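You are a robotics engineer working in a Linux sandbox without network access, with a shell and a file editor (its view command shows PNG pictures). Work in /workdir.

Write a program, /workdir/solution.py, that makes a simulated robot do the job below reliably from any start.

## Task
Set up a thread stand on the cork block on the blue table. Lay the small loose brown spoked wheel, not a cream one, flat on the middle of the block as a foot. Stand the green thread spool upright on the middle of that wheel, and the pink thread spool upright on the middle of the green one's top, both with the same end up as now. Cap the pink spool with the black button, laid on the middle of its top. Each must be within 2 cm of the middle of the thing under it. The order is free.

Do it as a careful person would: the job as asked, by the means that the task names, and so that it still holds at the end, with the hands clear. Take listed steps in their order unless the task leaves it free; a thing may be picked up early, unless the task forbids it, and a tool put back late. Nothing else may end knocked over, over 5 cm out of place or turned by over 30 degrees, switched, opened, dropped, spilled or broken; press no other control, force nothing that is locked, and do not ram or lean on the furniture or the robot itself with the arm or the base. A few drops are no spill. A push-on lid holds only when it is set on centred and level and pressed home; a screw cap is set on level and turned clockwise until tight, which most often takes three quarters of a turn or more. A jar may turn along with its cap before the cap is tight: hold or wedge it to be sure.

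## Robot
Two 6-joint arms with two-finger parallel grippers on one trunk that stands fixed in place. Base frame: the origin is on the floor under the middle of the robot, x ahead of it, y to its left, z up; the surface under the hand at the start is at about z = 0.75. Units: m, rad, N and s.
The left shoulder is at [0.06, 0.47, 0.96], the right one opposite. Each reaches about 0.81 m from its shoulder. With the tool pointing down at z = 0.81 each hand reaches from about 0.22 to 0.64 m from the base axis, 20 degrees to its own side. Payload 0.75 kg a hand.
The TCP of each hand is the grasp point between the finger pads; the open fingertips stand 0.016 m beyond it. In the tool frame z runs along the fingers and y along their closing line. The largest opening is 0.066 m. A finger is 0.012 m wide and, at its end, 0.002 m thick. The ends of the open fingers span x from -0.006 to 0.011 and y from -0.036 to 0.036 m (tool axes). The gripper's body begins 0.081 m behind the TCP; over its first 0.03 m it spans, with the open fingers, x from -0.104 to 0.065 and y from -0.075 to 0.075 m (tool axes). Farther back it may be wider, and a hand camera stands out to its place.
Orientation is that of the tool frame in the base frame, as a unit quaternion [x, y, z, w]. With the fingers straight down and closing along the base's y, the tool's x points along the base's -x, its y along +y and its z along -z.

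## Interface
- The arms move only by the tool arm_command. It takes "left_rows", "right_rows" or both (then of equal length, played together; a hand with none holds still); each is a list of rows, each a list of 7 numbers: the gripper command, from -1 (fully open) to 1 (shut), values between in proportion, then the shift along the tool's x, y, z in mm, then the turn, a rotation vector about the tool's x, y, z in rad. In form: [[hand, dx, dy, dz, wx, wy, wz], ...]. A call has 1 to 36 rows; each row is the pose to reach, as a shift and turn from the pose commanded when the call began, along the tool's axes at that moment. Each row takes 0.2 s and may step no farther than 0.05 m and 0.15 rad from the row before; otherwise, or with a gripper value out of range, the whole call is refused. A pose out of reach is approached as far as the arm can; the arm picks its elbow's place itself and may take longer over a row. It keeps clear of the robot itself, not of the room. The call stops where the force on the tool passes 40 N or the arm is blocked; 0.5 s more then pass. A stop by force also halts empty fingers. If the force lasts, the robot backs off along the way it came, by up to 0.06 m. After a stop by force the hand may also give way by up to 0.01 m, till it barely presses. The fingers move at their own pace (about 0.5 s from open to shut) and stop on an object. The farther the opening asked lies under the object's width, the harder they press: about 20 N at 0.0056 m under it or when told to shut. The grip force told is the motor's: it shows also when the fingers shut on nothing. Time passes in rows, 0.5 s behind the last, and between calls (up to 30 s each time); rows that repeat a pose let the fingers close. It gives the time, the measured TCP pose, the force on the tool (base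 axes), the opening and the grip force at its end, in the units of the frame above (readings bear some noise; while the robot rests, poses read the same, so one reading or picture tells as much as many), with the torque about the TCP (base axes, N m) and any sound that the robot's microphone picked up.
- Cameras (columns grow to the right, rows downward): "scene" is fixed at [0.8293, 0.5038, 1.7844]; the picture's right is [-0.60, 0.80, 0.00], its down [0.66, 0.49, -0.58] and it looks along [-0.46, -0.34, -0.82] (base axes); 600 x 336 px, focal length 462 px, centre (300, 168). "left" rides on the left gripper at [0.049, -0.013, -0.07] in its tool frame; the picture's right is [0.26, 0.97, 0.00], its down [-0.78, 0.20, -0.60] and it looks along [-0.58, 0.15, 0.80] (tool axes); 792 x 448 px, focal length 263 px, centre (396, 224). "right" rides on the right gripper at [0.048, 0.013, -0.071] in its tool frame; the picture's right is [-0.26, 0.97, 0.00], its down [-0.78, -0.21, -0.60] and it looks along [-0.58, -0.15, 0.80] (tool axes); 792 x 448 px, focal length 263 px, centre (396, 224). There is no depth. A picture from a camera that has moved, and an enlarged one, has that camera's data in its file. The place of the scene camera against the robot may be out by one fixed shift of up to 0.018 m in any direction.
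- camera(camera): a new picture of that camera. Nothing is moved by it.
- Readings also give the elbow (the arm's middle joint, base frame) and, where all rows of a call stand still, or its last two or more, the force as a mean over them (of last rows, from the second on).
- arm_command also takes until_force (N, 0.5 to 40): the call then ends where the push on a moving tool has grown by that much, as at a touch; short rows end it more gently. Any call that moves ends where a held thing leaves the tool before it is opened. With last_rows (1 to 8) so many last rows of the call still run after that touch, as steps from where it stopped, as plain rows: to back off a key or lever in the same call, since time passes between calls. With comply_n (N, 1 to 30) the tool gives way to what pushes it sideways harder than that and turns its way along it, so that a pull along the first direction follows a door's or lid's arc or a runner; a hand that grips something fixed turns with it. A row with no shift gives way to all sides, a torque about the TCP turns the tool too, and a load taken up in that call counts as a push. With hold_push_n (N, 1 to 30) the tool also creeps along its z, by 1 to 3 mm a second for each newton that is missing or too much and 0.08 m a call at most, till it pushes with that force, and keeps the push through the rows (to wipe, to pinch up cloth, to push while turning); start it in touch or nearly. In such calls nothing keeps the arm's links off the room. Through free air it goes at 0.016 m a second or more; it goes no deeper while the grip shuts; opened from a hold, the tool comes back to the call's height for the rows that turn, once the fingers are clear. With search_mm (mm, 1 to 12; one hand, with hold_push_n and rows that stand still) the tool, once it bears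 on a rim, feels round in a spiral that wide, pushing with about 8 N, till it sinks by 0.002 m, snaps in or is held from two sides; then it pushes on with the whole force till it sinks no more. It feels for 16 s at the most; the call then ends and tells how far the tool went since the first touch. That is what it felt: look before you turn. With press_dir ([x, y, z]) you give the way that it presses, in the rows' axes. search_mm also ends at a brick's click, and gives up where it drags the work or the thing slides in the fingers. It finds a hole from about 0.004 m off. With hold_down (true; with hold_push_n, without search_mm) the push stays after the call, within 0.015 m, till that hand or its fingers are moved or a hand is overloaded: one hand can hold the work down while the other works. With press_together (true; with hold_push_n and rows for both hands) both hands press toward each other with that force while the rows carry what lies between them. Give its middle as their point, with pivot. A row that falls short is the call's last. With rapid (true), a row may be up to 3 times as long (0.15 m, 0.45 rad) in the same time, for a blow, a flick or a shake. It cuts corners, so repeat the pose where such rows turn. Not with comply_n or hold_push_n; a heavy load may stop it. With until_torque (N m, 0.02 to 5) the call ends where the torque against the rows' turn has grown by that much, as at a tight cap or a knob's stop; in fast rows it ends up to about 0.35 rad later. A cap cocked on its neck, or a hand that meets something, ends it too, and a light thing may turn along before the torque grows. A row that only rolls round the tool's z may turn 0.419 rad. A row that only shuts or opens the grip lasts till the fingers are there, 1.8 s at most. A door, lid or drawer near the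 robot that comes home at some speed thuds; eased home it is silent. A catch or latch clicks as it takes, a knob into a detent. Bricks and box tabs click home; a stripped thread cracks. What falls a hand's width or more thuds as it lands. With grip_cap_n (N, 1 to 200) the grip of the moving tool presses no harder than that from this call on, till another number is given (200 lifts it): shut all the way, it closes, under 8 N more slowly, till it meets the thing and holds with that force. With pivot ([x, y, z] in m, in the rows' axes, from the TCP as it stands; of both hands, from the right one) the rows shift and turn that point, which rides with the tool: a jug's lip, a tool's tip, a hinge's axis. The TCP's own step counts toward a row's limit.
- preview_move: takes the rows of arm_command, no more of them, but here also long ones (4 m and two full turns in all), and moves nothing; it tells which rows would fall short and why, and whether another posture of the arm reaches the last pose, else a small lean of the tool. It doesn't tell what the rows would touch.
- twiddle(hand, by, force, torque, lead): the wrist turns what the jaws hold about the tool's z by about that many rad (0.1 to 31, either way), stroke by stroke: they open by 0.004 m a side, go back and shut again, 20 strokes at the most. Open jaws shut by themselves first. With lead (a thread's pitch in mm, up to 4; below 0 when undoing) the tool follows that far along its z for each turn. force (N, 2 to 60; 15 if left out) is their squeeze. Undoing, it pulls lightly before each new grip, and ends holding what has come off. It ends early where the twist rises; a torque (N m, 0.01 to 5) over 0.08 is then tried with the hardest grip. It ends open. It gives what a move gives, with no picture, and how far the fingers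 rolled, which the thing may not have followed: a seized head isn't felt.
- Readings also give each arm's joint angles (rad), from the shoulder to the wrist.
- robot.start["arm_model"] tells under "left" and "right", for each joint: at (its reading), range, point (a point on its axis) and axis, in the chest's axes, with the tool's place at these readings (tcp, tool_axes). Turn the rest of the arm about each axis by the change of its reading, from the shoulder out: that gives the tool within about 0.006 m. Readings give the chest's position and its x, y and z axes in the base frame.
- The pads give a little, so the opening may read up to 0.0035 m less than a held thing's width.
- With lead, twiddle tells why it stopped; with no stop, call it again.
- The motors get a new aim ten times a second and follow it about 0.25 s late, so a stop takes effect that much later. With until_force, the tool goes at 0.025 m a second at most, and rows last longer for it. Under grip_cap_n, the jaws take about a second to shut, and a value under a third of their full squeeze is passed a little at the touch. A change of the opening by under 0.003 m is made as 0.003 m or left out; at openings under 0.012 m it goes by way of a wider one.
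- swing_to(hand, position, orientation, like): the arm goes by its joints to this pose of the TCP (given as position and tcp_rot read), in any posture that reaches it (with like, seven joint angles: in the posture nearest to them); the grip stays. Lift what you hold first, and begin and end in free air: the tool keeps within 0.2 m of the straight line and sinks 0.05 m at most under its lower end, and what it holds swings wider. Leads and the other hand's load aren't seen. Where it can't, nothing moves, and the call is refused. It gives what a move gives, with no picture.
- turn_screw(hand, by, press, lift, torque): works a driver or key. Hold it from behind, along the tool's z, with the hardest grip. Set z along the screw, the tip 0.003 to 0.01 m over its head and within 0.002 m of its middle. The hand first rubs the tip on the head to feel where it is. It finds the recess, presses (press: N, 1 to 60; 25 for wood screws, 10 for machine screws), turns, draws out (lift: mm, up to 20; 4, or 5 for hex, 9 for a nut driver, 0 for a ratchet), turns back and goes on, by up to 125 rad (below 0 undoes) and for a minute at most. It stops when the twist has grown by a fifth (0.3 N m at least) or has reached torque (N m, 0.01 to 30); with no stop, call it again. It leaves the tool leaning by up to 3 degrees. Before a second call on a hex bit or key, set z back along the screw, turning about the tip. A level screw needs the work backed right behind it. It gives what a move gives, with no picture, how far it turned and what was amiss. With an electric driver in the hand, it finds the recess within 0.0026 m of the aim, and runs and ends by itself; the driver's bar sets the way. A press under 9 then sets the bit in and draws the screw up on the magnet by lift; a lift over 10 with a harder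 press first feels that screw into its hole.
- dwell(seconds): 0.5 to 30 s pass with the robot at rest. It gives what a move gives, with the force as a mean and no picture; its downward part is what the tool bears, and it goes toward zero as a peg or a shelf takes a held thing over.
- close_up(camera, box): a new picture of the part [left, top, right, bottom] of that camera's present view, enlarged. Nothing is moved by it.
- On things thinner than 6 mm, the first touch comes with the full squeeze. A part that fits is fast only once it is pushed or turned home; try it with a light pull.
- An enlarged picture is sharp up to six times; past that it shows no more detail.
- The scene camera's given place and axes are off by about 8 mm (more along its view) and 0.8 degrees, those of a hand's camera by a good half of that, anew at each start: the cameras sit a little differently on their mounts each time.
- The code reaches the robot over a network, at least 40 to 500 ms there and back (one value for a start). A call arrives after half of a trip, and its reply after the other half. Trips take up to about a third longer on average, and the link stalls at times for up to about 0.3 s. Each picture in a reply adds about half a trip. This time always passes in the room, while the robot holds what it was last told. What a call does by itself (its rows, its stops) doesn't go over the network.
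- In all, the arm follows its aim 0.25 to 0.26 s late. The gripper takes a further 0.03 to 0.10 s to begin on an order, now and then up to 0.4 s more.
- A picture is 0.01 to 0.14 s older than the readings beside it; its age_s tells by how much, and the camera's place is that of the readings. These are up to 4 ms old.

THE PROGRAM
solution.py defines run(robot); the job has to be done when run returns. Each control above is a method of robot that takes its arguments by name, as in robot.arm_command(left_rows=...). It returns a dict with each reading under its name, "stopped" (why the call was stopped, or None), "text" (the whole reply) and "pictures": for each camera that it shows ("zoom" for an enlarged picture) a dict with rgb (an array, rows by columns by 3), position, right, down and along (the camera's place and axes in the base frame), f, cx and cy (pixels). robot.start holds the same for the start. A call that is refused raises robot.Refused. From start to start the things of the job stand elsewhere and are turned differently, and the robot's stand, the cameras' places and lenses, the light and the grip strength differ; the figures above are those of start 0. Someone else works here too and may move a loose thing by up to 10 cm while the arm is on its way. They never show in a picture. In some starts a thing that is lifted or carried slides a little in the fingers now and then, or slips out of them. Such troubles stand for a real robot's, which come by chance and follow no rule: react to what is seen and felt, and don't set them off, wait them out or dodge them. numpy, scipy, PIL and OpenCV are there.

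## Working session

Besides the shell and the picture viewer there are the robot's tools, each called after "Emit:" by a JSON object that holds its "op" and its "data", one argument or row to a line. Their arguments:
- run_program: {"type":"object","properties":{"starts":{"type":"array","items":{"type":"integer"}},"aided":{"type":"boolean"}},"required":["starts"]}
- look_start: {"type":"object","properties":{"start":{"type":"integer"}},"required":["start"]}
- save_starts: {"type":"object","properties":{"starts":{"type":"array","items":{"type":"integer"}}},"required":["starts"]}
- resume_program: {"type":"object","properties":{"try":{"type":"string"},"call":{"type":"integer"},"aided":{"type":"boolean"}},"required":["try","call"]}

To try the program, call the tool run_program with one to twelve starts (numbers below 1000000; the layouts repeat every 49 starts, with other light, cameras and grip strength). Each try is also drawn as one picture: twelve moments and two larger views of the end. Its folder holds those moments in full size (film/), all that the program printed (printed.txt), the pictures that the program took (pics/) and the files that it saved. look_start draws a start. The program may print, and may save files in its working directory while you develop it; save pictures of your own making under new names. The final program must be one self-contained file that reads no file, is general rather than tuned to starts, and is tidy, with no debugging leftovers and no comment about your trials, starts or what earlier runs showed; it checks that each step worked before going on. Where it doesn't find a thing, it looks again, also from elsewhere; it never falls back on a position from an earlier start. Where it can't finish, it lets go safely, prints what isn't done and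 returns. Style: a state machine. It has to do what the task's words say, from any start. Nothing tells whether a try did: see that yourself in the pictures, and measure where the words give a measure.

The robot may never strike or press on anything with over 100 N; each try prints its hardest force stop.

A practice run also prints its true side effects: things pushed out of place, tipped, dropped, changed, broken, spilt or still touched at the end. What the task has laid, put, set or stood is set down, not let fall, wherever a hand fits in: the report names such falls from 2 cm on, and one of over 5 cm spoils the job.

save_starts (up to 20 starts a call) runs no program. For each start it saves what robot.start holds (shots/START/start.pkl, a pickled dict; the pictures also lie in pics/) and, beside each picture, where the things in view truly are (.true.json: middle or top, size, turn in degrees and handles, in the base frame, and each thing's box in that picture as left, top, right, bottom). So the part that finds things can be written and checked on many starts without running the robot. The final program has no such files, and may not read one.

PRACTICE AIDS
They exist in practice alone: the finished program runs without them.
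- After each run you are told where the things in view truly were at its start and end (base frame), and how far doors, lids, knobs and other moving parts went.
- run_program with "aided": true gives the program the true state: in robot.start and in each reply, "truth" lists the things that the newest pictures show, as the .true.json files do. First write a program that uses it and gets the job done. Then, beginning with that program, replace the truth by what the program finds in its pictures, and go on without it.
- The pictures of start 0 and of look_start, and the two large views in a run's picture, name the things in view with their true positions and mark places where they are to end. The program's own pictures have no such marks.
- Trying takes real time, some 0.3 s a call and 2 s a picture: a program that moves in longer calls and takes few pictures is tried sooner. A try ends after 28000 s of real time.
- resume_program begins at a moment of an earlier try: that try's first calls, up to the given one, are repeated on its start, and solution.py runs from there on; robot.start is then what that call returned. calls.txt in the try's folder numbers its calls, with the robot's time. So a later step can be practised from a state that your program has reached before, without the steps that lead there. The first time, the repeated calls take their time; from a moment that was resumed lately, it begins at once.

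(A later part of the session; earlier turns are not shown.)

```bash
cd /workdir && cat src/e_plan.py
```

```text
# ----------------------------------------------------------------------------- what is known

OFF_CENTRE = {WHEEL: 12 * MM, GREEN: 10 * MM, PINK: 10 * MM, BUTTON: 15 * MM}


@dataclass(eq=False)
class Thing:
    """What is known of one part of the stand. Its pose is None while it is missing or held."""
    upright: Kind
    below: "Thing"                  # what it belongs on
    kind: Kind                      # its model, as it rests now
    pose: Pose = None
    rests_on: "Thing" = None        # None for the table
    seen_by: Arm = None             # None for the scene camera
    lost_at: np.ndarray = None
    sought: bool = False            # a whole search for it has failed
    misses: list = field(default_factory=list)  # places where a close look did not show it

    @property
    def name(self):
        return self.upright.name

    @property
    def top(self):
        return self.kind.top(self.pose)

    @property
    def stacked(self):
        """Whether it was last known upright on what it belongs on, and that likewise."""
        return self.below is None or (self.rests_on is self.below and self.kind is self.upright
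                                      and self.below.stacked)

    @property
    def in_place(self):
        if self.pose is None or self.below is None:
            return self.pose is not None
        return (self.stacked and self.below.in_place
                and flat_distance(self.pose.p, self.below.top) < OFF_CENTRE[self.upright])

    def misses_at(self, place):
        return sum(flat_distance(miss, place) < 30 * MM for miss in self.misses)

    def lose(self):
        if self.pose is not None:
            self.lost_at, self.pose = self.pose.p, None


class Layout:
    """The things of the job, in the order of the stand."""

    def __init__(self):
        self.things = []
        for kind in STAND:
            self.things.append(Thing(kind, self.things[-1] if self.things else None, kind))
        self.block, self.wheel, self.green, self.pink, self.button = self.things
        self.floor = TABLE_Z

    @property
    def known(self):
        return [thing for thing in self.things if thing.pose is not None]

    @property
    def level(self):
        return sum(thing.in_place for thing in self.things)

    def poses(self, built_to=None):
        """The known poses, or what they will be once the stand is built up to a thing."""
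        poses = {thing: thing.pose for thing in self.known}
        for thing in self.things[self.level:self.things.index(built_to) + 1] if built_to else []:
            poses[thing] = Pose(thing.below.upright.top(poses[thing.below]))
        return poses

    def stand_height(self, thing):
        """The height of a thing's underside in the stand."""
        return self.floor + sum(kind.height for kind in STAND[:STAND.index(thing.upright)])

    def settle(self, thing, kind, pose, view, arm):
        """Note a thing that a view shows, on the support that suits its seen height best."""
        options = [(self.floor, None)]
        options += [(other.top[2], other) for other in self.known
                    if other is not thing and kind is not BLOCK]
        best = None
        for height, support in options:
            moved = view.slide(kind, pose, height)
            if support is None:
                misfit = any(other.kind.distance(other.pose, moved.p) < -3 * MM
                             for _, other in options[1:])
            else:
                misfit = support.kind.distance(support.pose, moved.p - support.kind.height * UP) > 0
            error = abs(height - pose.p[2]) + 50 * MM * misfit
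            if best is None or error < best[0]:
                best = error, moved, support
        thing.kind, thing.pose, thing.rests_on, thing.seen_by = kind, best[1], best[2], arm
        thing.sought = False

    def take_stock(self, view, arm=None):
        """Note the missing things that a view shows on the table or on the block."""
        for thing in self.things:
            if thing.pose is not None:
                continue
            ruled_out = [miss for miss in thing.misses if thing.misses_at(miss) > 2]
            regions = [(np.append(WORK_MIDDLE, self.floor), WORK_REACH)]
            if self.block.pose is not None:
                regions.append((self.block.top, 70 * MM))
            for middle, reach in regions:
                seen = locate(view, thing.upright, middle, reach, ruled_out)
                if seen:
                    self.settle(thing, thing.upright, seen.pose, view, arm)
                    break


# ----------------------------------------------------------------------------- planning

WORK_MIDDLE, WORK_REACH = np.array([0.44, 0.05]), (0.28, 0.55)
CEILING = TABLE_Z + 0.16  # fingertips at this height clear the finished stand
LEANS = np.radians([0, 8, 15, 21, 27, 33, 38, -10, -20])
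SWIVELS = np.radians(np.arange(-120, 121, 15))


def jaw_for(kind):
    return 2 * kind.radius + 14 * MM


def grip_pose(kind, place, axes):
    """The tool's pose for gripping a thing that rests at a place.

    A spool is taken by its thread, above its middle. For a thin thing the lowest corner
    of the fingertips goes down to the surface, just short of the thing's middle.
    """
    if not kind.thin:
        return Pose(place + 29 * MM * UP - axes @ [2.5 * MM, 0, TIP_Z - 5 * MM], axes)
    lean = np.arcsin(-axes[2, 0])
    side = np.clip(lean / 0.05, -1, 1)
    corner = axes @ [TIP_X + side * TIP_HALF_WIDTH, 0, TIP_Z]
    short = side * np.interp(abs(lean), [0.0, 0.14, 0.26, 0.52], [5.0, 3.5, 2.3, 1.2]) * MM
    return Pose(place + short * unit(axes[:, 0] * [1, 1, 0]) - corner, axes)


def backed_off(tool, distance):
    return tool.shifted(-distance * tool.R[:, 2])


def hovering(tool, height=CEILING):
    """The tool, drawn back along the fingers until their tips are at a height."""
    return backed_off(tool, (tool.apply(TIP_Z * UP)[2] - height) / tool.R[2, 2])


def obstacles_for(arm, poses, but=None):
    """(model, pose, how well that pose is known) of all that an arm must keep clear of."""
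    return [(DECK, DECK_POSE, 8 * MM)] + [
        (thing.kind, pose, (3 if thing.seen_by is arm else 6) * MM)
        for thing, pose in poses.items() if thing is not but]


def clearance(points, obstacles):
    return min((kind.distance(pose, points).min() - doubt for kind, pose, doubt in obstacles),
               default=1.0)


def lookouts(arm, point, obstacles, height=CEILING):
    """Tool poses from which the camera sees a point aslant, those with a free view first."""
    taller = [(kind, pose, doubt) for kind, pose, doubt in obstacles
              if kind.top(pose)[2] > point[2] + 2 * MM and kind.distance(pose, point) > 0]
    found = []
    for swivel in np.radians([0, 35, -35, 70, -70]):
        for lean in (0.3, 0.42, 0.54, 0.66, 0.15, 0.0):
            axes = facing(arm.chain.bearing(point) + swivel, lean)
            tool = hovering(Pose(point + 8 * MM * axes[:, 0], axes), height)
            if arm.chain.reaches(tool):
                sight = np.linspace(point, (tool @ arm.mount).p, 30)
                found.append((clearance(sight, taller) < 10 * MM, tool))
                break
    return [tool for _, tool in sorted(found, key=lambda entry: entry[0])]


def clutter(view, kind, place, axes):
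    """The share of the fingers' way to a thing that the view shows as anything but bare table."""
    reach = (kind.radius / MM + 4, kind.radius / MM + 13)
    spots = np.array([[x, side * y, 0] for x in (-7, 0, 7) for side in (-1, 1)
                      for y in np.linspace(*reach, 4)]) * MM
    level = np.array([unit(axes[:, 0] * [1, 1, 0]), axes[:, 1], UP])
    blue, seen = view.lookup(view.colour_map("blue", 1.0), view.project(place + spots @ level))
    return float(np.mean((1 - blue) * seen))


def best_stance(arm, kind, place, lean, obstacles, view=None):
    """The (cost, tool axes) at this lean that are least awkward, in reach and clear; or None."""
    hand = hand_points(jaw_for(kind))
    hand = np.vstack([hand - back * MM * UP for back in (0, 30, 70, 110)])
    near = [(other, pose, doubt) for other, pose, doubt in obstacles
            if other.top(pose)[2] > place[2] + MM and other.distance(pose, place) < 0.2]
    options = []
    for swivel in SWIVELS:
        tool = grip_pose(kind, place, facing(arm.chain.bearing(place) + swivel, lean))
        stretch = arm.chain.stretch(tool)
        room = clearance(tool.apply(hand), near) if stretch < LONGEST_STRETCH - 3 * MM else -1.0
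        if room > 0:
            cost = (0.5 * swivel ** 2 + (max(0.0, stretch - 0.53) / 0.035) ** 2
                    + (max(0.0, 12 * MM - room) / (5 * MM)) ** 2)
            options.append((cost + (20 * clutter(view, kind, place, tool.R) if view else 0), tool))
    for cost, tool in sorted(options, key=lambda option: option[0]):
        above_it = (tool, tool.shifted(30 * MM * UP), hovering(tool))
        if all(map(arm.chain.reaches, above_it)):
            return cost, tool.R
    return None


@dataclass(frozen=True, eq=False)
class Job:
    """One thing's move, with the tool's axes for taking and for leaving it.

    It goes onto the middle of another thing, or to a spot on that thing or on the table.
    """
    cost: float
    thing: Thing
    arm: Arm
    take: np.ndarray
    leave: np.ndarray
    onto: Thing
    spot: np.ndarray = None


class Planner:
    """Chooses which thing moves next, where to, and with which hand and stance."""

    def __init__(self, arms, layout):
        self.arms, self.layout = arms, layout
        self.arm = arms[0]   # the arm at work, which is preferred
        self.table = None    # the scene camera's view, which shows the free spots
        self.closely = {}    # a thing's latest view from the hand, which shows what lies by it

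    def plan(self, thing, poses, spot=None):
        """The best job that puts a thing in its place, or on a spot of the table; or None."""
        kind, onto = thing.kind, thing.below if spot is None else None
        target = onto.upright.top(poses[onto]) if onto else spot
        view = self.closely.get(thing) if thing.rests_on is None else None
        jobs = []
        for arm in self.arms:
            obstacles = obstacles_for(arm, poses, thing)
            for lean in LEANS:
                take = best_stance(arm, kind, poses[thing].p, lean, obstacles, view)
                leave = take and best_stance(arm, kind, target, lean, obstacles)
                if leave:
                    awkward = (lean / 0.22 if kind.thin else (lean - 0.15) / 0.3) ** 2
                    cost = take[0] + leave[0] + awkward + (arm is not self.arm)
                    jobs.append(Job(cost, thing, arm, take[1], leave[1], onto, spot))
        return min(jobs, key=lambda job: job.cost, default=None)

    def free_spots(self, thing):
        """Bare spots of the table, the roomy ones near the thing first."""
        others = {other: pose for other, pose in self.layout.poses().items() if other is not thing}
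        bare = self.table.colour_map("blue", 1.0)
        surroundings = np.vstack([ring(r * MM, 0, 12) for r in (10, 25, 40)])
        spots = []
        for x in np.arange(0.27, 0.53, 0.035):
            for y in np.arange(-0.3, 0.4, 0.035):
                spot = np.array([x, y, self.layout.floor])
                blue, seen = self.table.lookup(bare, self.table.project(spot + surroundings))
                room = min(other.kind.distance(pose, spot) for other, pose in others.items())
                if np.mean(blue * seen) > 0.93 and room > 45 * MM:
                    spots.append((flat_distance(spot, thing.pose.p) - 3 * min(room, 0.11), spot))
        return [spot for _, spot in sorted(spots, key=lambda entry: entry[0])]

    def plan_aside(self, thing):
        """A job that moves a thing to a free spot from which it can later go onto the stand."""
        future = self.layout.poses(thing.below)
        for spot in self.free_spots(thing)[:30:2]:
            job = self.plan(thing, self.layout.poses(), spot)
            if job and self.plan(thing, {**future, thing: Pose(spot)}):
                return job
        return None

    def next_job(self):
        """The thing to move next and its job, which is None if no hand can do it."""
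        layout = self.layout
        due, poses = layout.things[layout.level], layout.poses()
        strays = [thing for thing in layout.known if thing.rests_on and not thing.in_place]
        thing = max(strays, key=lambda stray: stray.top[2], default=due)
        if thing.pose is None:
            raise Trouble(f"the {thing.name} is nowhere to be seen")
        direct = thing is due and len(strays) < 2 and thing.rests_on in (None, layout.block)
        job = direct and self.plan(thing, poses) or self.plan_aside(thing)
        if job is None and thing.seen_by and layout.level > 2:
            job = self.plan_aside(due.below)
        elif thing is layout.pink and layout.button.pose is not None and direct:
            if not self.plan(layout.button, layout.poses(layout.pink)):
                job = self.plan_aside(layout.button) or job
        return job.thing if job else thing, job
```

```bash
cd /workdir && cat src/f_task.py
```

```text
# ----------------------------------------------------------------------------- the job

class State(Enum):
    PREPARE = auto()
    CHOOSE = auto()
    FIND = auto()
    INSPECT = auto()
    SIGHT = auto()
    GRIP = auto()
    CARRY = auto()
    SET_DOWN = auto()
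    RELEASE = auto()
    RECOVER = auto()
    FINISH = auto()
    ENDED = auto()


MOST_TROUBLES = 20
MOST_STEPS = 400


class Builder:
    """The state machine. Each state is a method that returns the next state."""

    def __init__(self, robot):
        self.robot = robot
        self.arms = [Arm(robot, "left"), Arm(robot, "right")]
        self.layout = Layout()
        self.planner = Planner(self.arms, self.layout)
        self.scene_pose = camera_pose(robot.start["pictures"]["scene"])
        self.disturbed = False  # the stand may have changed since it was inspected
        self.thing = None       # the thing to move next
        self.sighted = None     # the thing that the working hand is looking at
        self.job = None
        self.way_back = None    # the job that puts the held thing back
        self.track = None
        self.held = None        # the held thing's pose in the tool frame
        self.troubles = 0

    @property
    def arm(self):
        return self.planner.arm

    def run(self):
        state, steps = State.PREPARE, 0
        while state is not State.ENDED:
            steps += 1
            if steps > MOST_STEPS and self.held is None:
                state = State.FINISH
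            try:
                state = getattr(self, state.name.lower())()
            except (Trouble, self.robot.Refused) as trouble:
                print(f"{state.name}: {trouble}")
                self.troubles += 1
                if state is State.FINISH:
                    break
                state = State.RECOVER if self.troubles < MOST_TROUBLES else State.FINISH
        undone = [thing.name for thing in self.layout.things[1:] if not thing.in_place]
        if undone:
            print("Not done. Not in place:", ", ".join(undone))
        elif self.disturbed:
            print("Everything was set down, but the last look at the stand failed.")
        else:
            print("The thread stand is built.")

    # ---- moving and looking

    def use(self, arm):
        """Work with this arm from now on; the other one goes out of the way."""
        for other in self.arms:
            if other is not arm and not other.parked:
                other.rise_to(CEILING)
                other.park()
                self.sighted = None
        self.planner.arm = arm

    def look_at(self, point, choice=0, height=CEILING):
        """A view of a point from one of several sides, by the arm at work if that can."""
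        for arm in sorted(self.arms, key=lambda arm: arm is not self.arm):
            poses = lookouts(arm, point, obstacles_for(arm, self.layout.poses()), height)
            if poses:
                self.use(arm)
                self.sighted, arm.grip = None, -1.0
                arm.rise_to(CEILING)
                arm.move(poses[choice % len(poses)])
                return arm.view()
        raise Trouble(f"neither hand can look at {np.round(point, 2)}")

    def scene_view(self):
        """The scene camera's picture with the arms parked, put together from enlarged ones."""
        self.use(self.arm)
        self.sighted = None
        self.arm.rise_to(CEILING)
        self.arm.park()
        height, width = np.array(self.robot.start["pictures"]["scene"]["rgb"].shape[:2]) / 3
        boxes = [[[i * width, j * height, (i + 1) * width, (j + 1) * height] for i in range(3)]
                 for j in range(3)]
        tiles = [[self.robot.close_up(camera="scene", box=box)["pictures"]["zoom"] for box in row]
                 for row in boxes]
        rgb = np.vstack([np.hstack([tile["rgb"] for tile in row]) for row in tiles])
        self.planner.table = View({**tiles[0][0], "rgb": rgb}, self.scene_pose)
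        return self.planner.table

    def near_view(self, kind, pose):
        """The hand's view of a thing, with what the hand holds blanked out."""
        arm = self.arm
        view = arm.view() if kind is BLOCK else arm.close_up(kind.middle(pose), 75 * MM)
        if self.held is not None:
            load = arm.pose @ self.held
            view.cover(load.apply(self.thing.kind.hull), 1 * MM * view.scale(load.p))
        return view

    def spot_thing(self, view, kind, near, reach):
        """Find a thing in a hand's view and measure it in an enlarged one."""
        seen = locate(view, kind, near, reach)
        seen = seen and fit(self.near_view(kind, seen.pose), kind, seen.pose, reach=2 * MM)
        return seen if seen and seen.quality > 0.55 else None

    def follow(self, kind, **slack):
        """Look at the tracked thing again. It has to be about where it was."""
        guess = self.track.pose
        view = self.near_view(kind, guess)
        seen = fit(view, kind, guess, **slack)
        if seen.quality < 0.7:
            again = locate(view, kind, guess.p, 10 * MM, **slack)
            seen = again if again and again.quality > seen.quality else seen
        if seen.quality < 0.45 or np.linalg.norm(seen.pose.p - guess.p) > 14 * MM:
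            raise Trouble(f"the {kind.name} is no longer where it was")
        self.track.update(seen)

    def holding(self):
        width = 2 * self.thing.kind.radius
        return self.arm.grip > 0.9 and width - 8 * MM < self.arm.opening < width + 3 * MM

    def check_hold(self):
        """Make sure that the thing is still in the fingers, and see how it sits there."""
        arm, kind = self.arm, self.thing.kind
        if not self.holding():
            raise Trouble(f"the {kind.name} is not in the fingers")
        guess = arm.pose @ self.held
        view = arm.close_up(kind.middle(guess), 75 * MM)
        slack = dict(height_slack=5 * MM, tilt_slack=0.02 if kind.thin else 0.15)
        seen = fit(view, kind, guess, **slack)
        if seen.quality < 0.7:
            seen = max(seen, fit(view, kind, guess, reach=9 * MM, **slack), key=lambda f: f.quality)
        if seen.quality > 0.6:
            self.held = arm.pose.inverse() @ seen.pose

    def over(self, point, gap):
        """The tool's pose that holds the thing upright, a gap above a point."""
        axes = turn_onto((self.job.leave @ self.held.R)[:, 2], UP) @ self.job.leave
        return Pose(point + gap * UP - axes @ self.held.p, axes)

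    def measure_block(self, choice):
        """Look at the block, and bring all that is known into line with that look."""
        layout, block = self.layout, self.layout.block
        for _ in range(3):
            view = self.look_at(block.top, choice)
            seen = locate(view, BLOCK, block.pose.p, 0.13)
            if seen is None:
                block.lose()
                raise Trouble("the cork block is not where it was")
            seen = replace(seen, pose=self.arm.straighten(view, seen))
            shift = seen.pose.p - block.pose.p
            scene_error = block.seen_by is None and np.linalg.norm(shift) < 45 * MM
            for thing in layout.known:
                along = thing.rests_on or scene_error and thing.seen_by is None
                thing.pose = thing.pose.shifted(shift if along else shift * UP)
            if scene_error:
                self.planner.table.pose = self.scene_pose = self.scene_pose.shifted(shift)
            block.pose, block.seen_by, layout.floor = seen.pose, self.arm, seen.pose.p[2]
            if np.linalg.norm(shift) < 45 * MM:
                break
        return view

    def stand_top(self, view):
        """The highest thing that a view shows at its own height in the stand, and its pose."""
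        layout = self.layout
        for thing in reversed(layout.things[1:]):
            if thing.below.stacked and (thing.pose is None or thing.rests_on):
                base = np.append(layout.block.top[:2], layout.stand_height(thing))
                seen = self.spot_thing(view, thing.upright, base, 34 * MM)
                if seen and abs(seen.pose.p[2] - base[2]) < 11 * MM and seen.pose.tilt < 0.2:
                    return thing, view.slide(thing.upright, seen.pose, base[2])
        return layout.block, layout.block.pose

    # ---- the states

    def prepare(self):
        for arm in self.arms:
            arm.rise_to(1.0)
            arm.park()
        self.layout.take_stock(self.scene_view())
        return State.CHOOSE

    def choose(self):
        """Decide what comes next: a look at something, or a grip."""
        layout = self.layout
        if self.disturbed and layout.block.pose is not None:
            return State.INSPECT
        if any(thing.pose is None and not thing.sought for thing in layout.things):
            return State.FIND
        if layout.level == len(STAND):
            return State.FINISH
        self.thing, self.job = self.planner.next_job()
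        if self.job:
            self.use(self.job.arm)
            if self.job.onto and layout.block.seen_by is not self.arm:
                return State.INSPECT
        if self.sighted is not self.thing:
            return State.SIGHT
        if self.job is None:
            raise Trouble(f"neither hand can take the {self.thing.name}")
        return State.GRIP

    def find(self):
        """Look for a missing thing: where it was lost, with the scene camera, and all around."""
        layout = self.layout
        thing = next(thing for thing in layout.things if thing.pose is None and not thing.sought)

        def views():
            for choice in range(2 * (thing.lost_at is not None)):
                point = np.append(thing.lost_at[:2], layout.floor)
                yield self.look_at(point, choice + self.troubles, CEILING + 40 * MM), self.arm
            yield self.scene_view(), None
            x, y = WORK_MIDDLE if layout.block.pose is None else layout.block.top[:2]
            for across, ahead in product((0.15, -0.15), (0.24, 0.38, 0.52)):
                point = np.array([ahead, np.clip(y + across, -0.28, 0.36), layout.floor])
                self.use(self.arms[int(point[1] < 0)])
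                yield self.look_at(point, self.troubles, CEILING + 40 * MM), self.arm

        for view, arm in views():
            layout.take_stock(view, arm)
            if thing.pose is not None:
                return State.CHOOSE
        thing.sought, thing.misses = True, []
        return State.CHOOSE

    def inspect(self):
        """Look at the stand: how much of it is there, and how well is it centred?"""
        layout = self.layout
        expected = max(i for i, thing in enumerate(layout.things) if thing.stacked)
        for choice in range(2):
            view = self.measure_block(choice)
            top, pose = self.stand_top(view)
            level = layout.things.index(top)
            if level >= expected:
                break
        for thing in layout.things[level + 1:]:
            if thing.stacked:
                thing.lose()
        for thing in reversed(layout.things[1:level + 1]):
            if thing is not top:
                guess = thing.pose or Pose(np.append(pose.p[:2], layout.stand_height(thing)))
                seen = fit(view, thing.upright, guess, height_slack=2 * MM, tilt_slack=0.02)
                clear = seen.quality > 0.7 and not thing.upright.thin
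                pose = view.slide(thing.upright, seen.pose, guess.p[2]) if clear else guess
            thing.kind, thing.pose, thing.rests_on = thing.upright, pose, thing.below
            thing.seen_by = self.arm
            view.cover(pose.apply(thing.kind.hull), 2)
        if self.disturbed and level:
            print("Off the middle:", ", ".join(
                f"{thing.name} {flat_distance(thing.pose.p, thing.below.top) / MM:.1f} mm"
                for thing in layout.things[1:level + 1]))
        layout.take_stock(view, self.arm)
        self.disturbed = False
        return State.CHOOSE

    def sight(self):
        """Look closely at the thing to be moved, and at its neighbours."""
        layout, thing = self.layout, self.thing
        expected = thing.pose.p
        view = self.look_at(expected, thing.misses_at(expected))
        seen = self.spot_thing(view, thing.kind, expected, 0.14)
        if seen is None:
            thing.misses.append(expected)
            thing.lose()
            raise Trouble(f"the {thing.name} is not where it was")
        if flat_distance(seen.pose.p, expected) > 35 * MM:
            layout.settle(thing, thing.kind, seen.pose, view, self.arm)
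            return State.CHOOSE
        self.track = Track(self.arm, self.arm.straighten(view, seen), 5 * MM)
        layout.settle(thing, thing.kind, self.track.pose, view, self.arm)
        for other in layout.known[1:]:
            near = flat_distance(other.pose.p, expected) < 0.13
            if other is not thing and other.rests_on is None and near:
                seen = locate(view, other.kind, other.pose.p, 35 * MM)
                if seen:
                    layout.settle(other, other.kind, seen.pose, view, self.arm)
        view.cover(self.track.pose.apply(thing.kind.hull))
        self.planner.closely, self.sighted = {thing: view}, thing
        return State.CHOOSE

    def grip(self):
        """Come down along the fingers, looking on the way, then close and lift."""
        arm, job, thing, kind = self.arm, self.job, self.thing, self.thing.kind

        def wanted():
            return grip_pose(kind, self.track.pose.p, job.take)

        self.sighted, self.planner.closely = None, {}
        arm.move(hovering(wanted()))
        arm.set_opening(jaw_for(kind))
        for back, pace in ((60 * MM, FAST), ((14 if kind.thin else 28) * MM, STEADY)):
            arm.move(backed_off(wanted(), back), pace)
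            self.follow(kind, height_slack=8 * MM)
        for _ in range(4):
            arm.move(backed_off(wanted(), 4 * MM * kind.thin), SLOW)
            self.follow(kind, height_slack=8 * MM)
            touching = False
            if kind.thin:
                goal = wanted().shifted(-2.5 * MM * UP)
                arm.move(goal, SLOW, touch=True)
                touching = arm.pose.p[2] > goal.p[2] + 1.5 * MM
                self.follow(kind, height_slack=8 * MM)
            error = arm.pose.p - wanted().p
            ahead, across = error @ unit(job.take[:, 0] * [1, 1, 0]), error @ job.take[:, 1]
            low = error[2] < (3 if not kind.thin else 1.2 if touching else 0.5) * MM
            if abs(ahead) < 2 * MM and abs(across) < 4 * MM and low:
                break
        self.held = arm.pose.inverse() @ self.track.pose
        steady = thing.rests_on in (None, self.layout.block)
        self.way_back = job if not steady else replace(
            job, leave=job.take, onto=thing.rests_on, spot=self.track.pose.p)
        self.disturbed |= thing.rests_on is not None
        thing.pose = thing.rests_on = None
        arm.set_opening(0.0)
        self.check_hold()
        arm.rise(20 * MM, STEADY)
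        self.check_hold()
        return State.CARRY

    def carry(self):
        """Lift the thing until it and the hand clear all that is on the way, and take it over."""
        arm, job = self.arm, self.job
        target = job.onto.top if job.spot is None else job.spot
        shape = np.vstack([hand_points(arm.opening), self.held.apply(self.thing.kind.hull[::4])])
        obstacles = obstacles_for(arm, self.layout.poses())
        base = (arm.pose @ self.held).p[2]
        for height in max(target[2] + 24 * MM, TABLE_Z + 45 * MM) + np.arange(0, 100, 5) * MM:
            start = arm.pose.shifted(max(height - base, 0) * UP)
            end = self.over(target, height - target[2])
            swing = arm.chain.heading(end) - arm.chain.heading(start)
            swept = [between(start, end, s, swing).apply(shape) for s in np.linspace(0, 1, 25)]
            if clearance(np.vstack(swept), obstacles) > 14 * MM:
                break
        arm.rise(height - base)
        arm.move(end)
        self.check_hold()
        return State.SET_DOWN

    def set_down(self):
        """Lower the thing onto the middle of its support by sight, or onto a spot by touch."""
        arm, job, kind = self.arm, self.job, self.thing.kind
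        if job.spot is not None:
            for gap in (20 * MM, 9 * MM):
                arm.move(self.over(job.spot, gap), STEADY)
            if not arm.feel_down(40 * MM):
                raise Trouble("nothing is felt under the hand")
            return State.RELEASE
        support = job.onto.kind
        self.track = Track(arm, job.onto.pose, 4 * MM)

        def top():
            return support.top(self.track.pose)

        for gap in (19 * MM, 10 * MM, 4.5 * MM):
            arm.move(self.over(top(), gap), STEADY if gap > 15 * MM else SLOW)
            self.check_hold()
            self.follow(support, height_slack=4 * MM, tilt_slack=0.03)
        rest = 0.5 * MM if kind.thin else -0.3 * MM
        for _ in range(3):
            arm.move(self.over(top(), rest), SLOW, touch=True)
            if (arm.pose @ self.held).p[2] - top()[2] < rest + 1.2 * MM:
                break
        return State.RELEASE

    def release(self):
        arm, thing, onto = self.arm, self.thing, self.job.onto
        pose = (arm.pose @ self.held).levelled()
        height = onto.top[2] if onto else self.layout.floor
        thing.pose = pose.shifted((height - pose.p[2]) * UP)
        thing.rests_on, thing.seen_by = onto, arm
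        self.held = None
        self.disturbed |= onto is not None
        arm.set_opening(2 * thing.kind.radius + 20 * MM)
        arm.move(backed_off(arm.pose, 45 * MM), STEADY)
        return State.CHOOSE

    def recover(self):
        """Put back what is still in the hand; then draw back and see how things stand."""
        arm = self.arm
        if self.held is not None:
            if self.holding() and self.job is not self.way_back:
                self.job = self.way_back
                return State.CARRY
            self.let_go()
        arm.set_opening(max(arm.opening, 45 * MM))
        arm.rise_to(CEILING)
        self.disturbed, self.sighted = True, None
        for thing in self.layout.things:
            thing.sought = False
        return State.CHOOSE

    def let_go(self):
        """Give up the held thing: if it is still in the fingers, it is set down right here."""
        if self.holding():
            self.arm.feel_down(self.arm.pose.p[2] - TABLE_Z)
        self.thing.lost_at = (self.arm.pose @ self.held).p
        self.held, self.disturbed = None, True
        self.arm.set_opening(45 * MM)

    def finish(self):
        if self.held is not None:
            self.let_go()
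        self.arm.rise_to(CEILING)
        self.arm.park()
        return State.ENDED


def run(robot):
    Builder(robot).run()
```

```bash
cd /workdir/dev && cat hooks.py && cat lib.py && cat show.py refit.py blk.py st.py calls.py && ls ../runs ../shots | head -80
```

```text
# ---- development hooks (not part of the final program)
import pickle
LOG = {'fits': [], 'moves': [], 'calls': [], 'crops': [], 'extra': []}
TAG = ['']
np.set_printoptions(precision=1, suppress=True, linewidth=200)


def _pack(view):
    return dict(png=cv2.imencode('.png', view.rgb)[1], f=view.f, c=view.centre, p=view.pose.p, R=view.pose.R,
                blind=cv2.imencode('.png', view.blind)[1])


_fit = fit
def fit(view, kind, guess, *a, **k):
    out = _fit(view, kind, guess, *a, **k)
    if not hasattr(view, 'packed'):
        view.packed = _pack(view) if view.size[0] < 1000 else dict(f=view.f)
    LOG['fits'].append(dict(tag=TAG[0], view=view.packed, kind=kind.name, guess=(guess.p, guess.R), a=a, k=k,
                            pose=(out.pose.p, out.pose.R), q=out.quality, doubt=out.doubt))
    return out


_move = Arm.move
def _logged_move(self, goal, pace=FAST, touch=False):
    before = dict(q=self.joints.copy(), p=self.reading.p, band=self.friction.band.copy())
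    path, length = self.path(goal, pace)
    _move(self, goal, pace, touch)
    before['reach'] = flat_distance(self.reading.apply(self.chain.wrist / 2), self.chain.shoulder)
    LOG['moves'].append(dict(before, hand=self.hand, tag=TAG[0], goal=goal.p, qg=path[-1], qe=self.joints.copy(), pe=self.reading.p,
                             pace=pace, touch=touch, length=length, sense=np.sign(path[-1] - path[-2]) * (np.ptp(path, axis=0) > 8e-4)))
Arm.move = _logged_move


class Spy:
    def __init__(self, robot):
        self._robot, self.start, self.Refused = robot, robot.start, robot.Refused
        self.last = robot.start
        self.truth = robot.start.get('truth')
        LOG['start'] = {k: v for k, v in robot.start.items() if k != 'pictures'}

    def __getattr__(self, name):
        def call(**kw):
            r = getattr(self._robot, name)(**kw)
            if 'left_position' in r: self.last = r
            if r.get('truth'): self.truth = r['truth']
            LOG['calls'].append((TAG[0], name, kw, {k: v for k, v in r.items() if k != 'pictures'}))
            return r
        return call


def _wrap(name):
    f = getattr(Builder, name)
    def g(self):
        TAG[0] = name + ' ' + (self.thing.name.split()[0] if self.thing else '')
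        out = 'TROUBLE'
        try:
            res = f(self); out = res.name
            return res
        finally:
            LOG['extra'].append((self.robot.last['clock'], TAG[0], out, self.layout.level, self.arm.hand,
                             {t.name: (t.pose.p, t.rests_on and t.rests_on.name, t.kind.name) for t in self.layout.known}, self.held and (self.held.p, self.held.R), turn_of(self.arm.skew),
                             self.job and (self.job.cost, self.job.take, self.job.leave, self.job.spot, self.job.thing.name)))
    setattr(Builder, name, g)
for _s in State:
    if _s is not State.ENDED: _wrap(_s.name.lower())
_scene = Builder.scene_view
def _scene_saved(self):
    v = _scene(self)
    LOG.setdefault('scenes', []).append(_pack(v))
    return v
Builder.scene_view = _scene_saved


_run = run
def run(robot):
    try:
        _run(Spy(robot))
    finally:
        pickle.dump(LOG, open('log.pkl', 'wb'))
import glob,pickle,json,sys,time
for _f in sorted(glob.glob('/workdir/src/*.py')): exec(compile(open(_f).read(),_f,'exec'))
sys.path.insert(0,'/workdir/dev')
from gal import grid
np.set_printoptions(precision=2,suppress=True,linewidth=190)
KINDS={k.name:k for k in STAND}
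def draw(view,kind,pose,im=None,col=(255,255,0),sp=5):
    im=view.rgb.copy() if im is None else im
    pts,n,o=outline(view,kind,pose,sp)
    for u in view.project(pose.apply(pts)): cv2.circle(im,(int(u[0]*16-8),int(u[1]*16-8)),14,col,-1,cv2.LINE_AA,4)
    return im
def crop(im,uv,r=150):
    im=cv2.copyMakeBorder(im,r,r,r,r,0); u,v=np.clip(uv,0,[im.shape[1]-2*r,im.shape[0]-2*r]).astype(int); return im[v:v+2*r,u:u+2*r].copy()
def truth(r):
    T=r['truth'] if 'truth' in r else r['things']; g=lambda n:[t for t in T if t['name']==n]
    L=g('sanding block')[:1]+g('spare wheel')[:1]+g('thread spool')[:2]+g('button')[:1]
    return {k:Pose(np.r_[t['centre'][:2],t['foot_top_z'][0]],turn(np.radians(t['yaw'])*UP)) for k,t in zip(STAND,L)}
def unpack(d):
    v=View(dict(rgb=cv2.imdecode(d['png'],1),f=d['f'],cx=d['c'][0],cy=d['c'][1]),Pose(d['p'],d['R']))
    v.blind=cv2.imdecode(d['blind'],0); return v
def load(run): return pickle.load(open(glob.glob(f'/workdir/runs/{run}/log.pkl')[-1],'rb'))
def label(im,t):
    cv2.putText(im,t,(3,14),0,0.45,(0,0,0),3,cv2.LINE_AA); cv2.putText(im,t,(3,14),0,0.45,(255,255,255),1,cv2.LINE_AA); return im
def tile(v,k,pose,text,size=300,guess=None):
    im=v.rgb.copy(); im[v.blind>0]=im[v.blind>0]*0.7+[50,0,0]
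    if guess is not None: draw(v,k,guess,im,(255,0,255),9)
    draw(v,k,pose,im)
    c=pose.p+pose.R[:,2]*k.height/2; r=int(np.clip(v.scale(c)*max(k.radius*1.5,k.height*0.8),40,300))
    return label(cv2.resize(crop(im,v.project(c),r),(size,size),interpolation=cv2.INTER_AREA if 2*r>size else cv2.INTER_CUBIC),text)
from lib import *
import re
ims=[]
for run in sys.argv[1].split(','):
  L=load(run)
  for i,f in enumerate(L['fits']):
    t=f"{i} {f['tag']} | {f['kind']}"
    if re.search(sys.argv[2],t) and 'png' in f['view'] and f['kind'] in KINDS:
        ims.append(tile(unpack(f['view']),KINDS[f['kind']],Pose(*f['pose']),f"{i} {f['tag'][:26]} q{f['q']:.2f}",int(sys.argv[4]) if len(sys.argv)>4 else 300))
print(len(ims)); grid(ims[:30],int(sys.argv[3]) if len(sys.argv)>3 else 5,'/workdir/view/m0.png')
from lib import *
import re
ims=[]
for run in sys.argv[1].split(','):
  L=load(run)
  for i,f in enumerate(L['fits']):
    t=f"{i} {f['tag']} | {f['kind']}"
    if re.search(sys.argv[2],t) and 'png' in f['view']:
        v=unpack(f['view']); k=KINDS[f['kind']]; g=Pose(*f['guess'])
        r=fit(v,k,g,*f['a'],**f['k']); c=search(v,k,g.p,0.015)
        print(t,'q %.2f -> %.2f'%(f['q'],r.quality),'d',(r.pose.p-f['pose'][0])*1000,'cam',(r.pose.p-v.pose.p)@v.pose.R*1000,'tilt',np.degrees(r.pose.R[:2,2]),'search',[round(s,2) for s,p in c])
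        ims.append(tile(v,k,r.pose,f"{i} {f['tag'][:26]} q{r.quality:.2f}",260))
grid(ims[:30],6,'/workdir/view/m0.png')
from lib import *
import re
ims=[]
for run in sys.argv[1].split(','):
  L=load(run)
  for i,f in enumerate(L['fits']):
    t=f"{i} {f['tag']} | {f['kind']}"
    if re.search(sys.argv[2],t) and 'png' in f['view'] and f['kind']=='cork block':
        v=unpack(f['view']); im=v.rgb.copy(); im[v.blind>0]=im[v.blind>0]*0.7+[50,0,0]
        draw(v,BLOCK,Pose(*f['guess']),im,(255,0,255),9); draw(v,BLOCK,Pose(*f['pose']),im)
        print(t,'q%.2f'%f['q'],f['pose'][0]*1000,'sd',np.sqrt(np.diag(f['doubt']))[:3]*1000)
        ims.append(label(cv2.resize(im[:340,100:692],None,fx=0.66,fy=0.66,interpolation=cv2.INTER_AREA),f"{run[4:]} {i} {f['tag'][:26]} q{f['q']:.2f}"))
grid(ims[:16],4,'/workdir/view/m0.png')
from lib import *
import re
np.set_printoptions(precision=1,suppress=True,linewidth=200)
a,b=(float(sys.argv[2]),float(sys.argv[3])) if len(sys.argv)>3 else (0,1e9)
for run in sys.argv[1].split(','):
    L=load(run); print(run); last={}
    for t,tag,nxt,lv,h,pl,held,skew,job in L['extra']:
        ch=' '.join('%s%s%s%s'%(k[:5],np.round(v[0]*1000).astype(int).tolist(),'@'+v[1][:5] if v[1] else '','~' if v[2]!=k else '') for k,v in pl.items() if k not in last or np.abs(last[k][0]-v[0]).max()>0.004)+''.join(' -'+k[:5] for k in last if k not in pl)
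        last=pl
        if a<=t<=b and (not tag.startswith('choose') or nxt in('GRIP','TROUBLE')):
            print(' %4.0f %-14s>%-8s L%d %s'%(t,tag,nxt,lv,h[0]),'held %s'%(held[0]*1000) if held else '','job %s %.1f l%.0f/%.0f %s'%(job[4][:5],job[0],np.degrees(np.arcsin(-job[1][2,0])),np.degrees(np.arcsin(-job[2][2,0])),'' if job[3] is None else job[3]*1000) if job and nxt=='GRIP' else '',ch)
from lib import *
L=load(sys.argv[1]); a,b=float(sys.argv[2]),float(sys.argv[3])
t=0
for i,(tag,name,kw,r) in enumerate(L['calls']):
    t=r.get('clock',t)
    if a<=t<=b and name=='arm_command':
        h='left' if 'left_rows' in kw else 'right'
        rows=np.array(kw[h+'_rows'])
        print(i+1,'%.1f'%t,tag,h[0],len(rows),'g%.2f'%rows[-1,0],'p',np.array(r[h+'_position'])*1000,'open %.1f'%(r[h+'_opening']*1000),'ff',r[h+'_finger_force'],'F',r[h+'_wrist_force'],r['stopped'] or '', r.get('sound',''))
        if len(sys.argv)>4 and r['stopped']: print(r['text'])
../runs:
002_start1
004_start0
005_start10
005_start18
005_start59
006_start1
006_start12
006_start21
006_start3
007_start0
008_start0
008_start12
008_start8
008_start9
009_start12
009_start13
009_start2
009_start5
009_start8
009_start9

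../shots:
0
1
10
11
12
13
14
15
16
17
18
19
2
20
21
22
23
24
25
26
27
28
29
3
30
31
32
33
34
35
36
37
38
39
4
5
6
7
8
9
```

```bash
cd /workdir/dev && python blk.py 009_start2,009_start13,009_start9 "." | head -60
```

```text
7 inspect brown | cork block q0.61 [399.06 165.42 750.93] sd [0.78 0.69 1.09]
19 set_down brown | cork block q0.81 [399.5  160.07 749.56] sd [0.3  0.26 0.54]
22 set_down brown | cork block q0.72 [399.94 160.08 749.39] sd [0.29 0.29 0.58]
24 set_down brown | cork block q0.72 [400.06 159.8  749.46] sd [0.29 0.29 0.61]
25 inspect brown | cork block q0.60 [394.61 166.6  750.6 ] sd [0.88 0.73 1.19]
46 inspect green | cork block q0.57 [394.37 166.42 750.9 ] sd [0.95 0.82 1.26]
53 inspect pink | cork block q0.56 [394.12 165.94 750.13] sd [0.96 0.76 1.21]
74 inspect pink | cork block q0.51 [394.46 165.44 750.94] sd [0.94 0.8  1.21]
75 inspect pink | cork block q0.20 [425.34 196.76 745.17] sd [3.85 3.49 6.18]
76 inspect pink | cork block q0.14 [365.17 127.41 748.08] sd [3.82 2.77 5.65]
77 find pink | cork block q0.54 [393.45 169.78 748.87] sd [0.82 1.38 1.91]
78 find pink | cork block q0.41 [ 388.02 -210.31  749.14] sd [ 5.68 28.11 11.75]
79 find pink | cork block q0.35 [ 378.98 -268.22  750.52] sd [ 4.89 26.06 11.53]
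80 find pink | cork block q0.80 [402.34 163.32 748.1 ] sd [1.2  1.09 2.91]
81 inspect pink | cork block q0.52 [395.21 164.91 750.74] sd [0.91 0.78 1.2 ]
82 inspect pink | cork block q0.15 [423.77 200.31 747.85] sd [4.34 3.95 6.69]
83 inspect pink | cork block q0.15 [368.49 132.83 750.93] sd [5.6  2.89 7.19]
84 find pink | cork block q0.82 [400.44 163.94 749.46] sd [1.06 1.16 2.86]
85 inspect pink | cork block q0.57 [394.31 165.33 750.53] sd [0.92 0.81 1.27]
111 inspect black | cork block q0.50 [394.9  165.68 750.53] sd [0.96 0.82 1.21]
112 inspect black | cork block q0.12 [366.8  129.6  748.81] sd [5.13 3.15 6.67]
113 inspect black | cork block q0.17 [425.34 199.53 747.29] sd [4.51 4.82 7.3 ]
114 find black | cork block q0.54 [394.94 167.26 743.21] sd [1.09 2.14 3.62]
115 find black | cork block q0.33 [ 363.6  -149.35  749.47] sd [ 8.63 23.19 12.38]
116 find black | cork block q0.32 [ 330.02 -115.69  750.32] sd [ 8.49 20.41 11.68]
117 find black | cork block q0.56 [395.17 167.   751.06] sd [1.18 0.98 1.64]
118 inspect black | cork block q0.50 [394.49 166.27 750.61] sd [0.94 0.87 1.29]
119 inspect black | cork block q0.12 [375.97 124.26 749.94] sd [2.15 2.13 6.01]
120 inspect black | cork block q0.19 [425.82 198.59 745.46] sd [4.79 5.19 8.44]
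121 find black | cork block q0.58 [394.42 167.09 751.14] sd [1.2  1.01 1.71]
122 inspect black | cork block q0.53 [394.51 165.96 750.45] sd [0.97 0.84 1.27]
123 inspect black | cork block q0.12 [373.67 127.84 750.47] sd [2.15 2.08 5.95]
124 inspect black | cork block q0.17 [425.29 199.13 746.8 ] sd [5.05 5.08 8.53]
125 find black | cork block q0.62 [400.72 160.99 751.28] sd [1.27 0.64 2.35]
126 inspect black | cork block q0.56 [395.08 165.96 750.23] sd [0.96 0.76 1.27]
138 inspect black | cork block q0.49 [393.39 164.53 750.46] sd [0.94 0.81 1.2 ]
139 inspect black | cork block q0.09 [371.84 125.47 750.4 ] sd [2.32 2.34 9.  ]
140 inspect black | cork block q0.24 [427.88 194.95 748.14] sd [2.75 2.89 6.98]
141 find black | cork block q0.81 [400.94 162.79 747.31] sd [1.13 1.09 2.8 ]
148 inspect black | cork block q0.55 [393.91 165.25 750.66] sd [0.98 0.76 1.23]
149 inspect black | cork block q0.12 [517.24 274.05 751.93] sd [8.42 3.35 6.43]
150 inspect black | cork block q0.17 [423.22 200.55 747.41] sd [2.27 1.15 3.03]
151 find black | cork block q0.67 [390.8  162.83 738.4 ] sd [1.05 1.7  3.2 ]
152 find black | cork block q0.32 [ 368.26 -167.03  749.37] sd [ 7.37 23.67 11.94]
153 find black | cork block q0.31 [ 336.52 -135.94  749.69] sd [ 8.61 22.8  12.06]
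160 inspect black | cork block q0.51 [392.82 164.53 750.82] sd [0.99 0.86 1.26]
161 inspect black | cork block q0.27 [426.78 190.39 744.5 ] sd [2.66 3.13 6.04]
162 inspect black | cork block q0.16 [365.78 125.38 745.15] sd [4.79 3.11 6.04]
163 find black | cork block q0.54 [393.1  165.21 751.17] sd [1.25 1.13 1.83]
164 find black | cork block q0.09 [715.39 -75.31 748.89] sd [27.77 19.91 12.04]
165 find black | cork block q0.18 [420.44 199.67 750.96] sd [ 8.57  7.52 14.47]
169 find black | cork block q0.57 [399.53 159.76 751.07] sd [1.21 0.61 2.29]
173 inspect black | cork block q0.56 [393.58 165.08 750.37] sd [0.88 0.74 1.16]
185 inspect black | cork block q0.53 [392.72 163.55 750.84] sd [0.99 0.81 1.28]
186 inspect black | cork block q0.10 [374.23 122.26 750.24] sd [2.25 2.29 6.11]
187 inspect black | cork block q0.17 [422.87 198.28 748.84] sd [4.94 5.47 8.17]
188 find black | cork block q0.53 [391.01 168.49 749.25] sd [0.83 1.33 1.87]
189 find black | cork block q0.28 [ 379.19 -221.89  750.88] sd [ 4.55 29.81 12.24]
190 find black | cork block q0.33 [ 381.17 -267.36  748.7 ] sd [ 5.93 25.76 11.68]
194 find black | cork block q0.81 [400.59 161.04 747.31] sd [1.2  1.11 2.9 ]Exception ignored on flushing sys.stdout:
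BrokenPipeError: [Errno 32] Broken pipe
```

```bash
cd /workdir/dev && python blk.py 009_start2,009_start13,009_start9,009_start5 "^(7|8|9|10|11) inspect|^(19|20|21|22|23|24) set_down brown|^(25|46) inspect" 
```

```text
7 inspect brown | cork block q0.61 [399.06 165.42 750.93] sd [0.78 0.69 1.09]
19 set_down brown | cork block q0.81 [399.5  160.07 749.56] sd [0.3  0.26 0.54]
22 set_down brown | cork block q0.72 [399.94 160.08 749.39] sd [0.29 0.29 0.58]
24 set_down brown | cork block q0.72 [400.06 159.8  749.46] sd [0.29 0.29 0.61]
25 inspect brown | cork block q0.60 [394.61 166.6  750.6 ] sd [0.88 0.73 1.19]
46 inspect green | cork block q0.57 [394.37 166.42 750.9 ] sd [0.95 0.82 1.26]
19 set_down brown | cork block q0.30 [528.69  54.63 739.79] sd [0.63 0.74 1.31]
21 set_down brown | cork block q0.66 [517.29  49.2  737.73] sd [0.33 0.77 0.92]
22 set_down brown | cork block q0.36 [523.69  54.24 737.41] sd [1.06 0.8  1.31]
24 set_down brown | cork block q0.59 [517.19  50.11 737.84] sd [0.48 0.75 0.91]
46 inspect green | cork block q0.74 [517.01  51.99 739.7 ] sd [0.79 0.61 2.34]
21 set_down brown | cork block q0.90 [518.95 -21.65 746.31] sd [0.44 0.34 0.74]
24 set_down brown | cork block q0.80 [517.42 -20.95 748.02] sd [0.26 0.31 0.47]
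```

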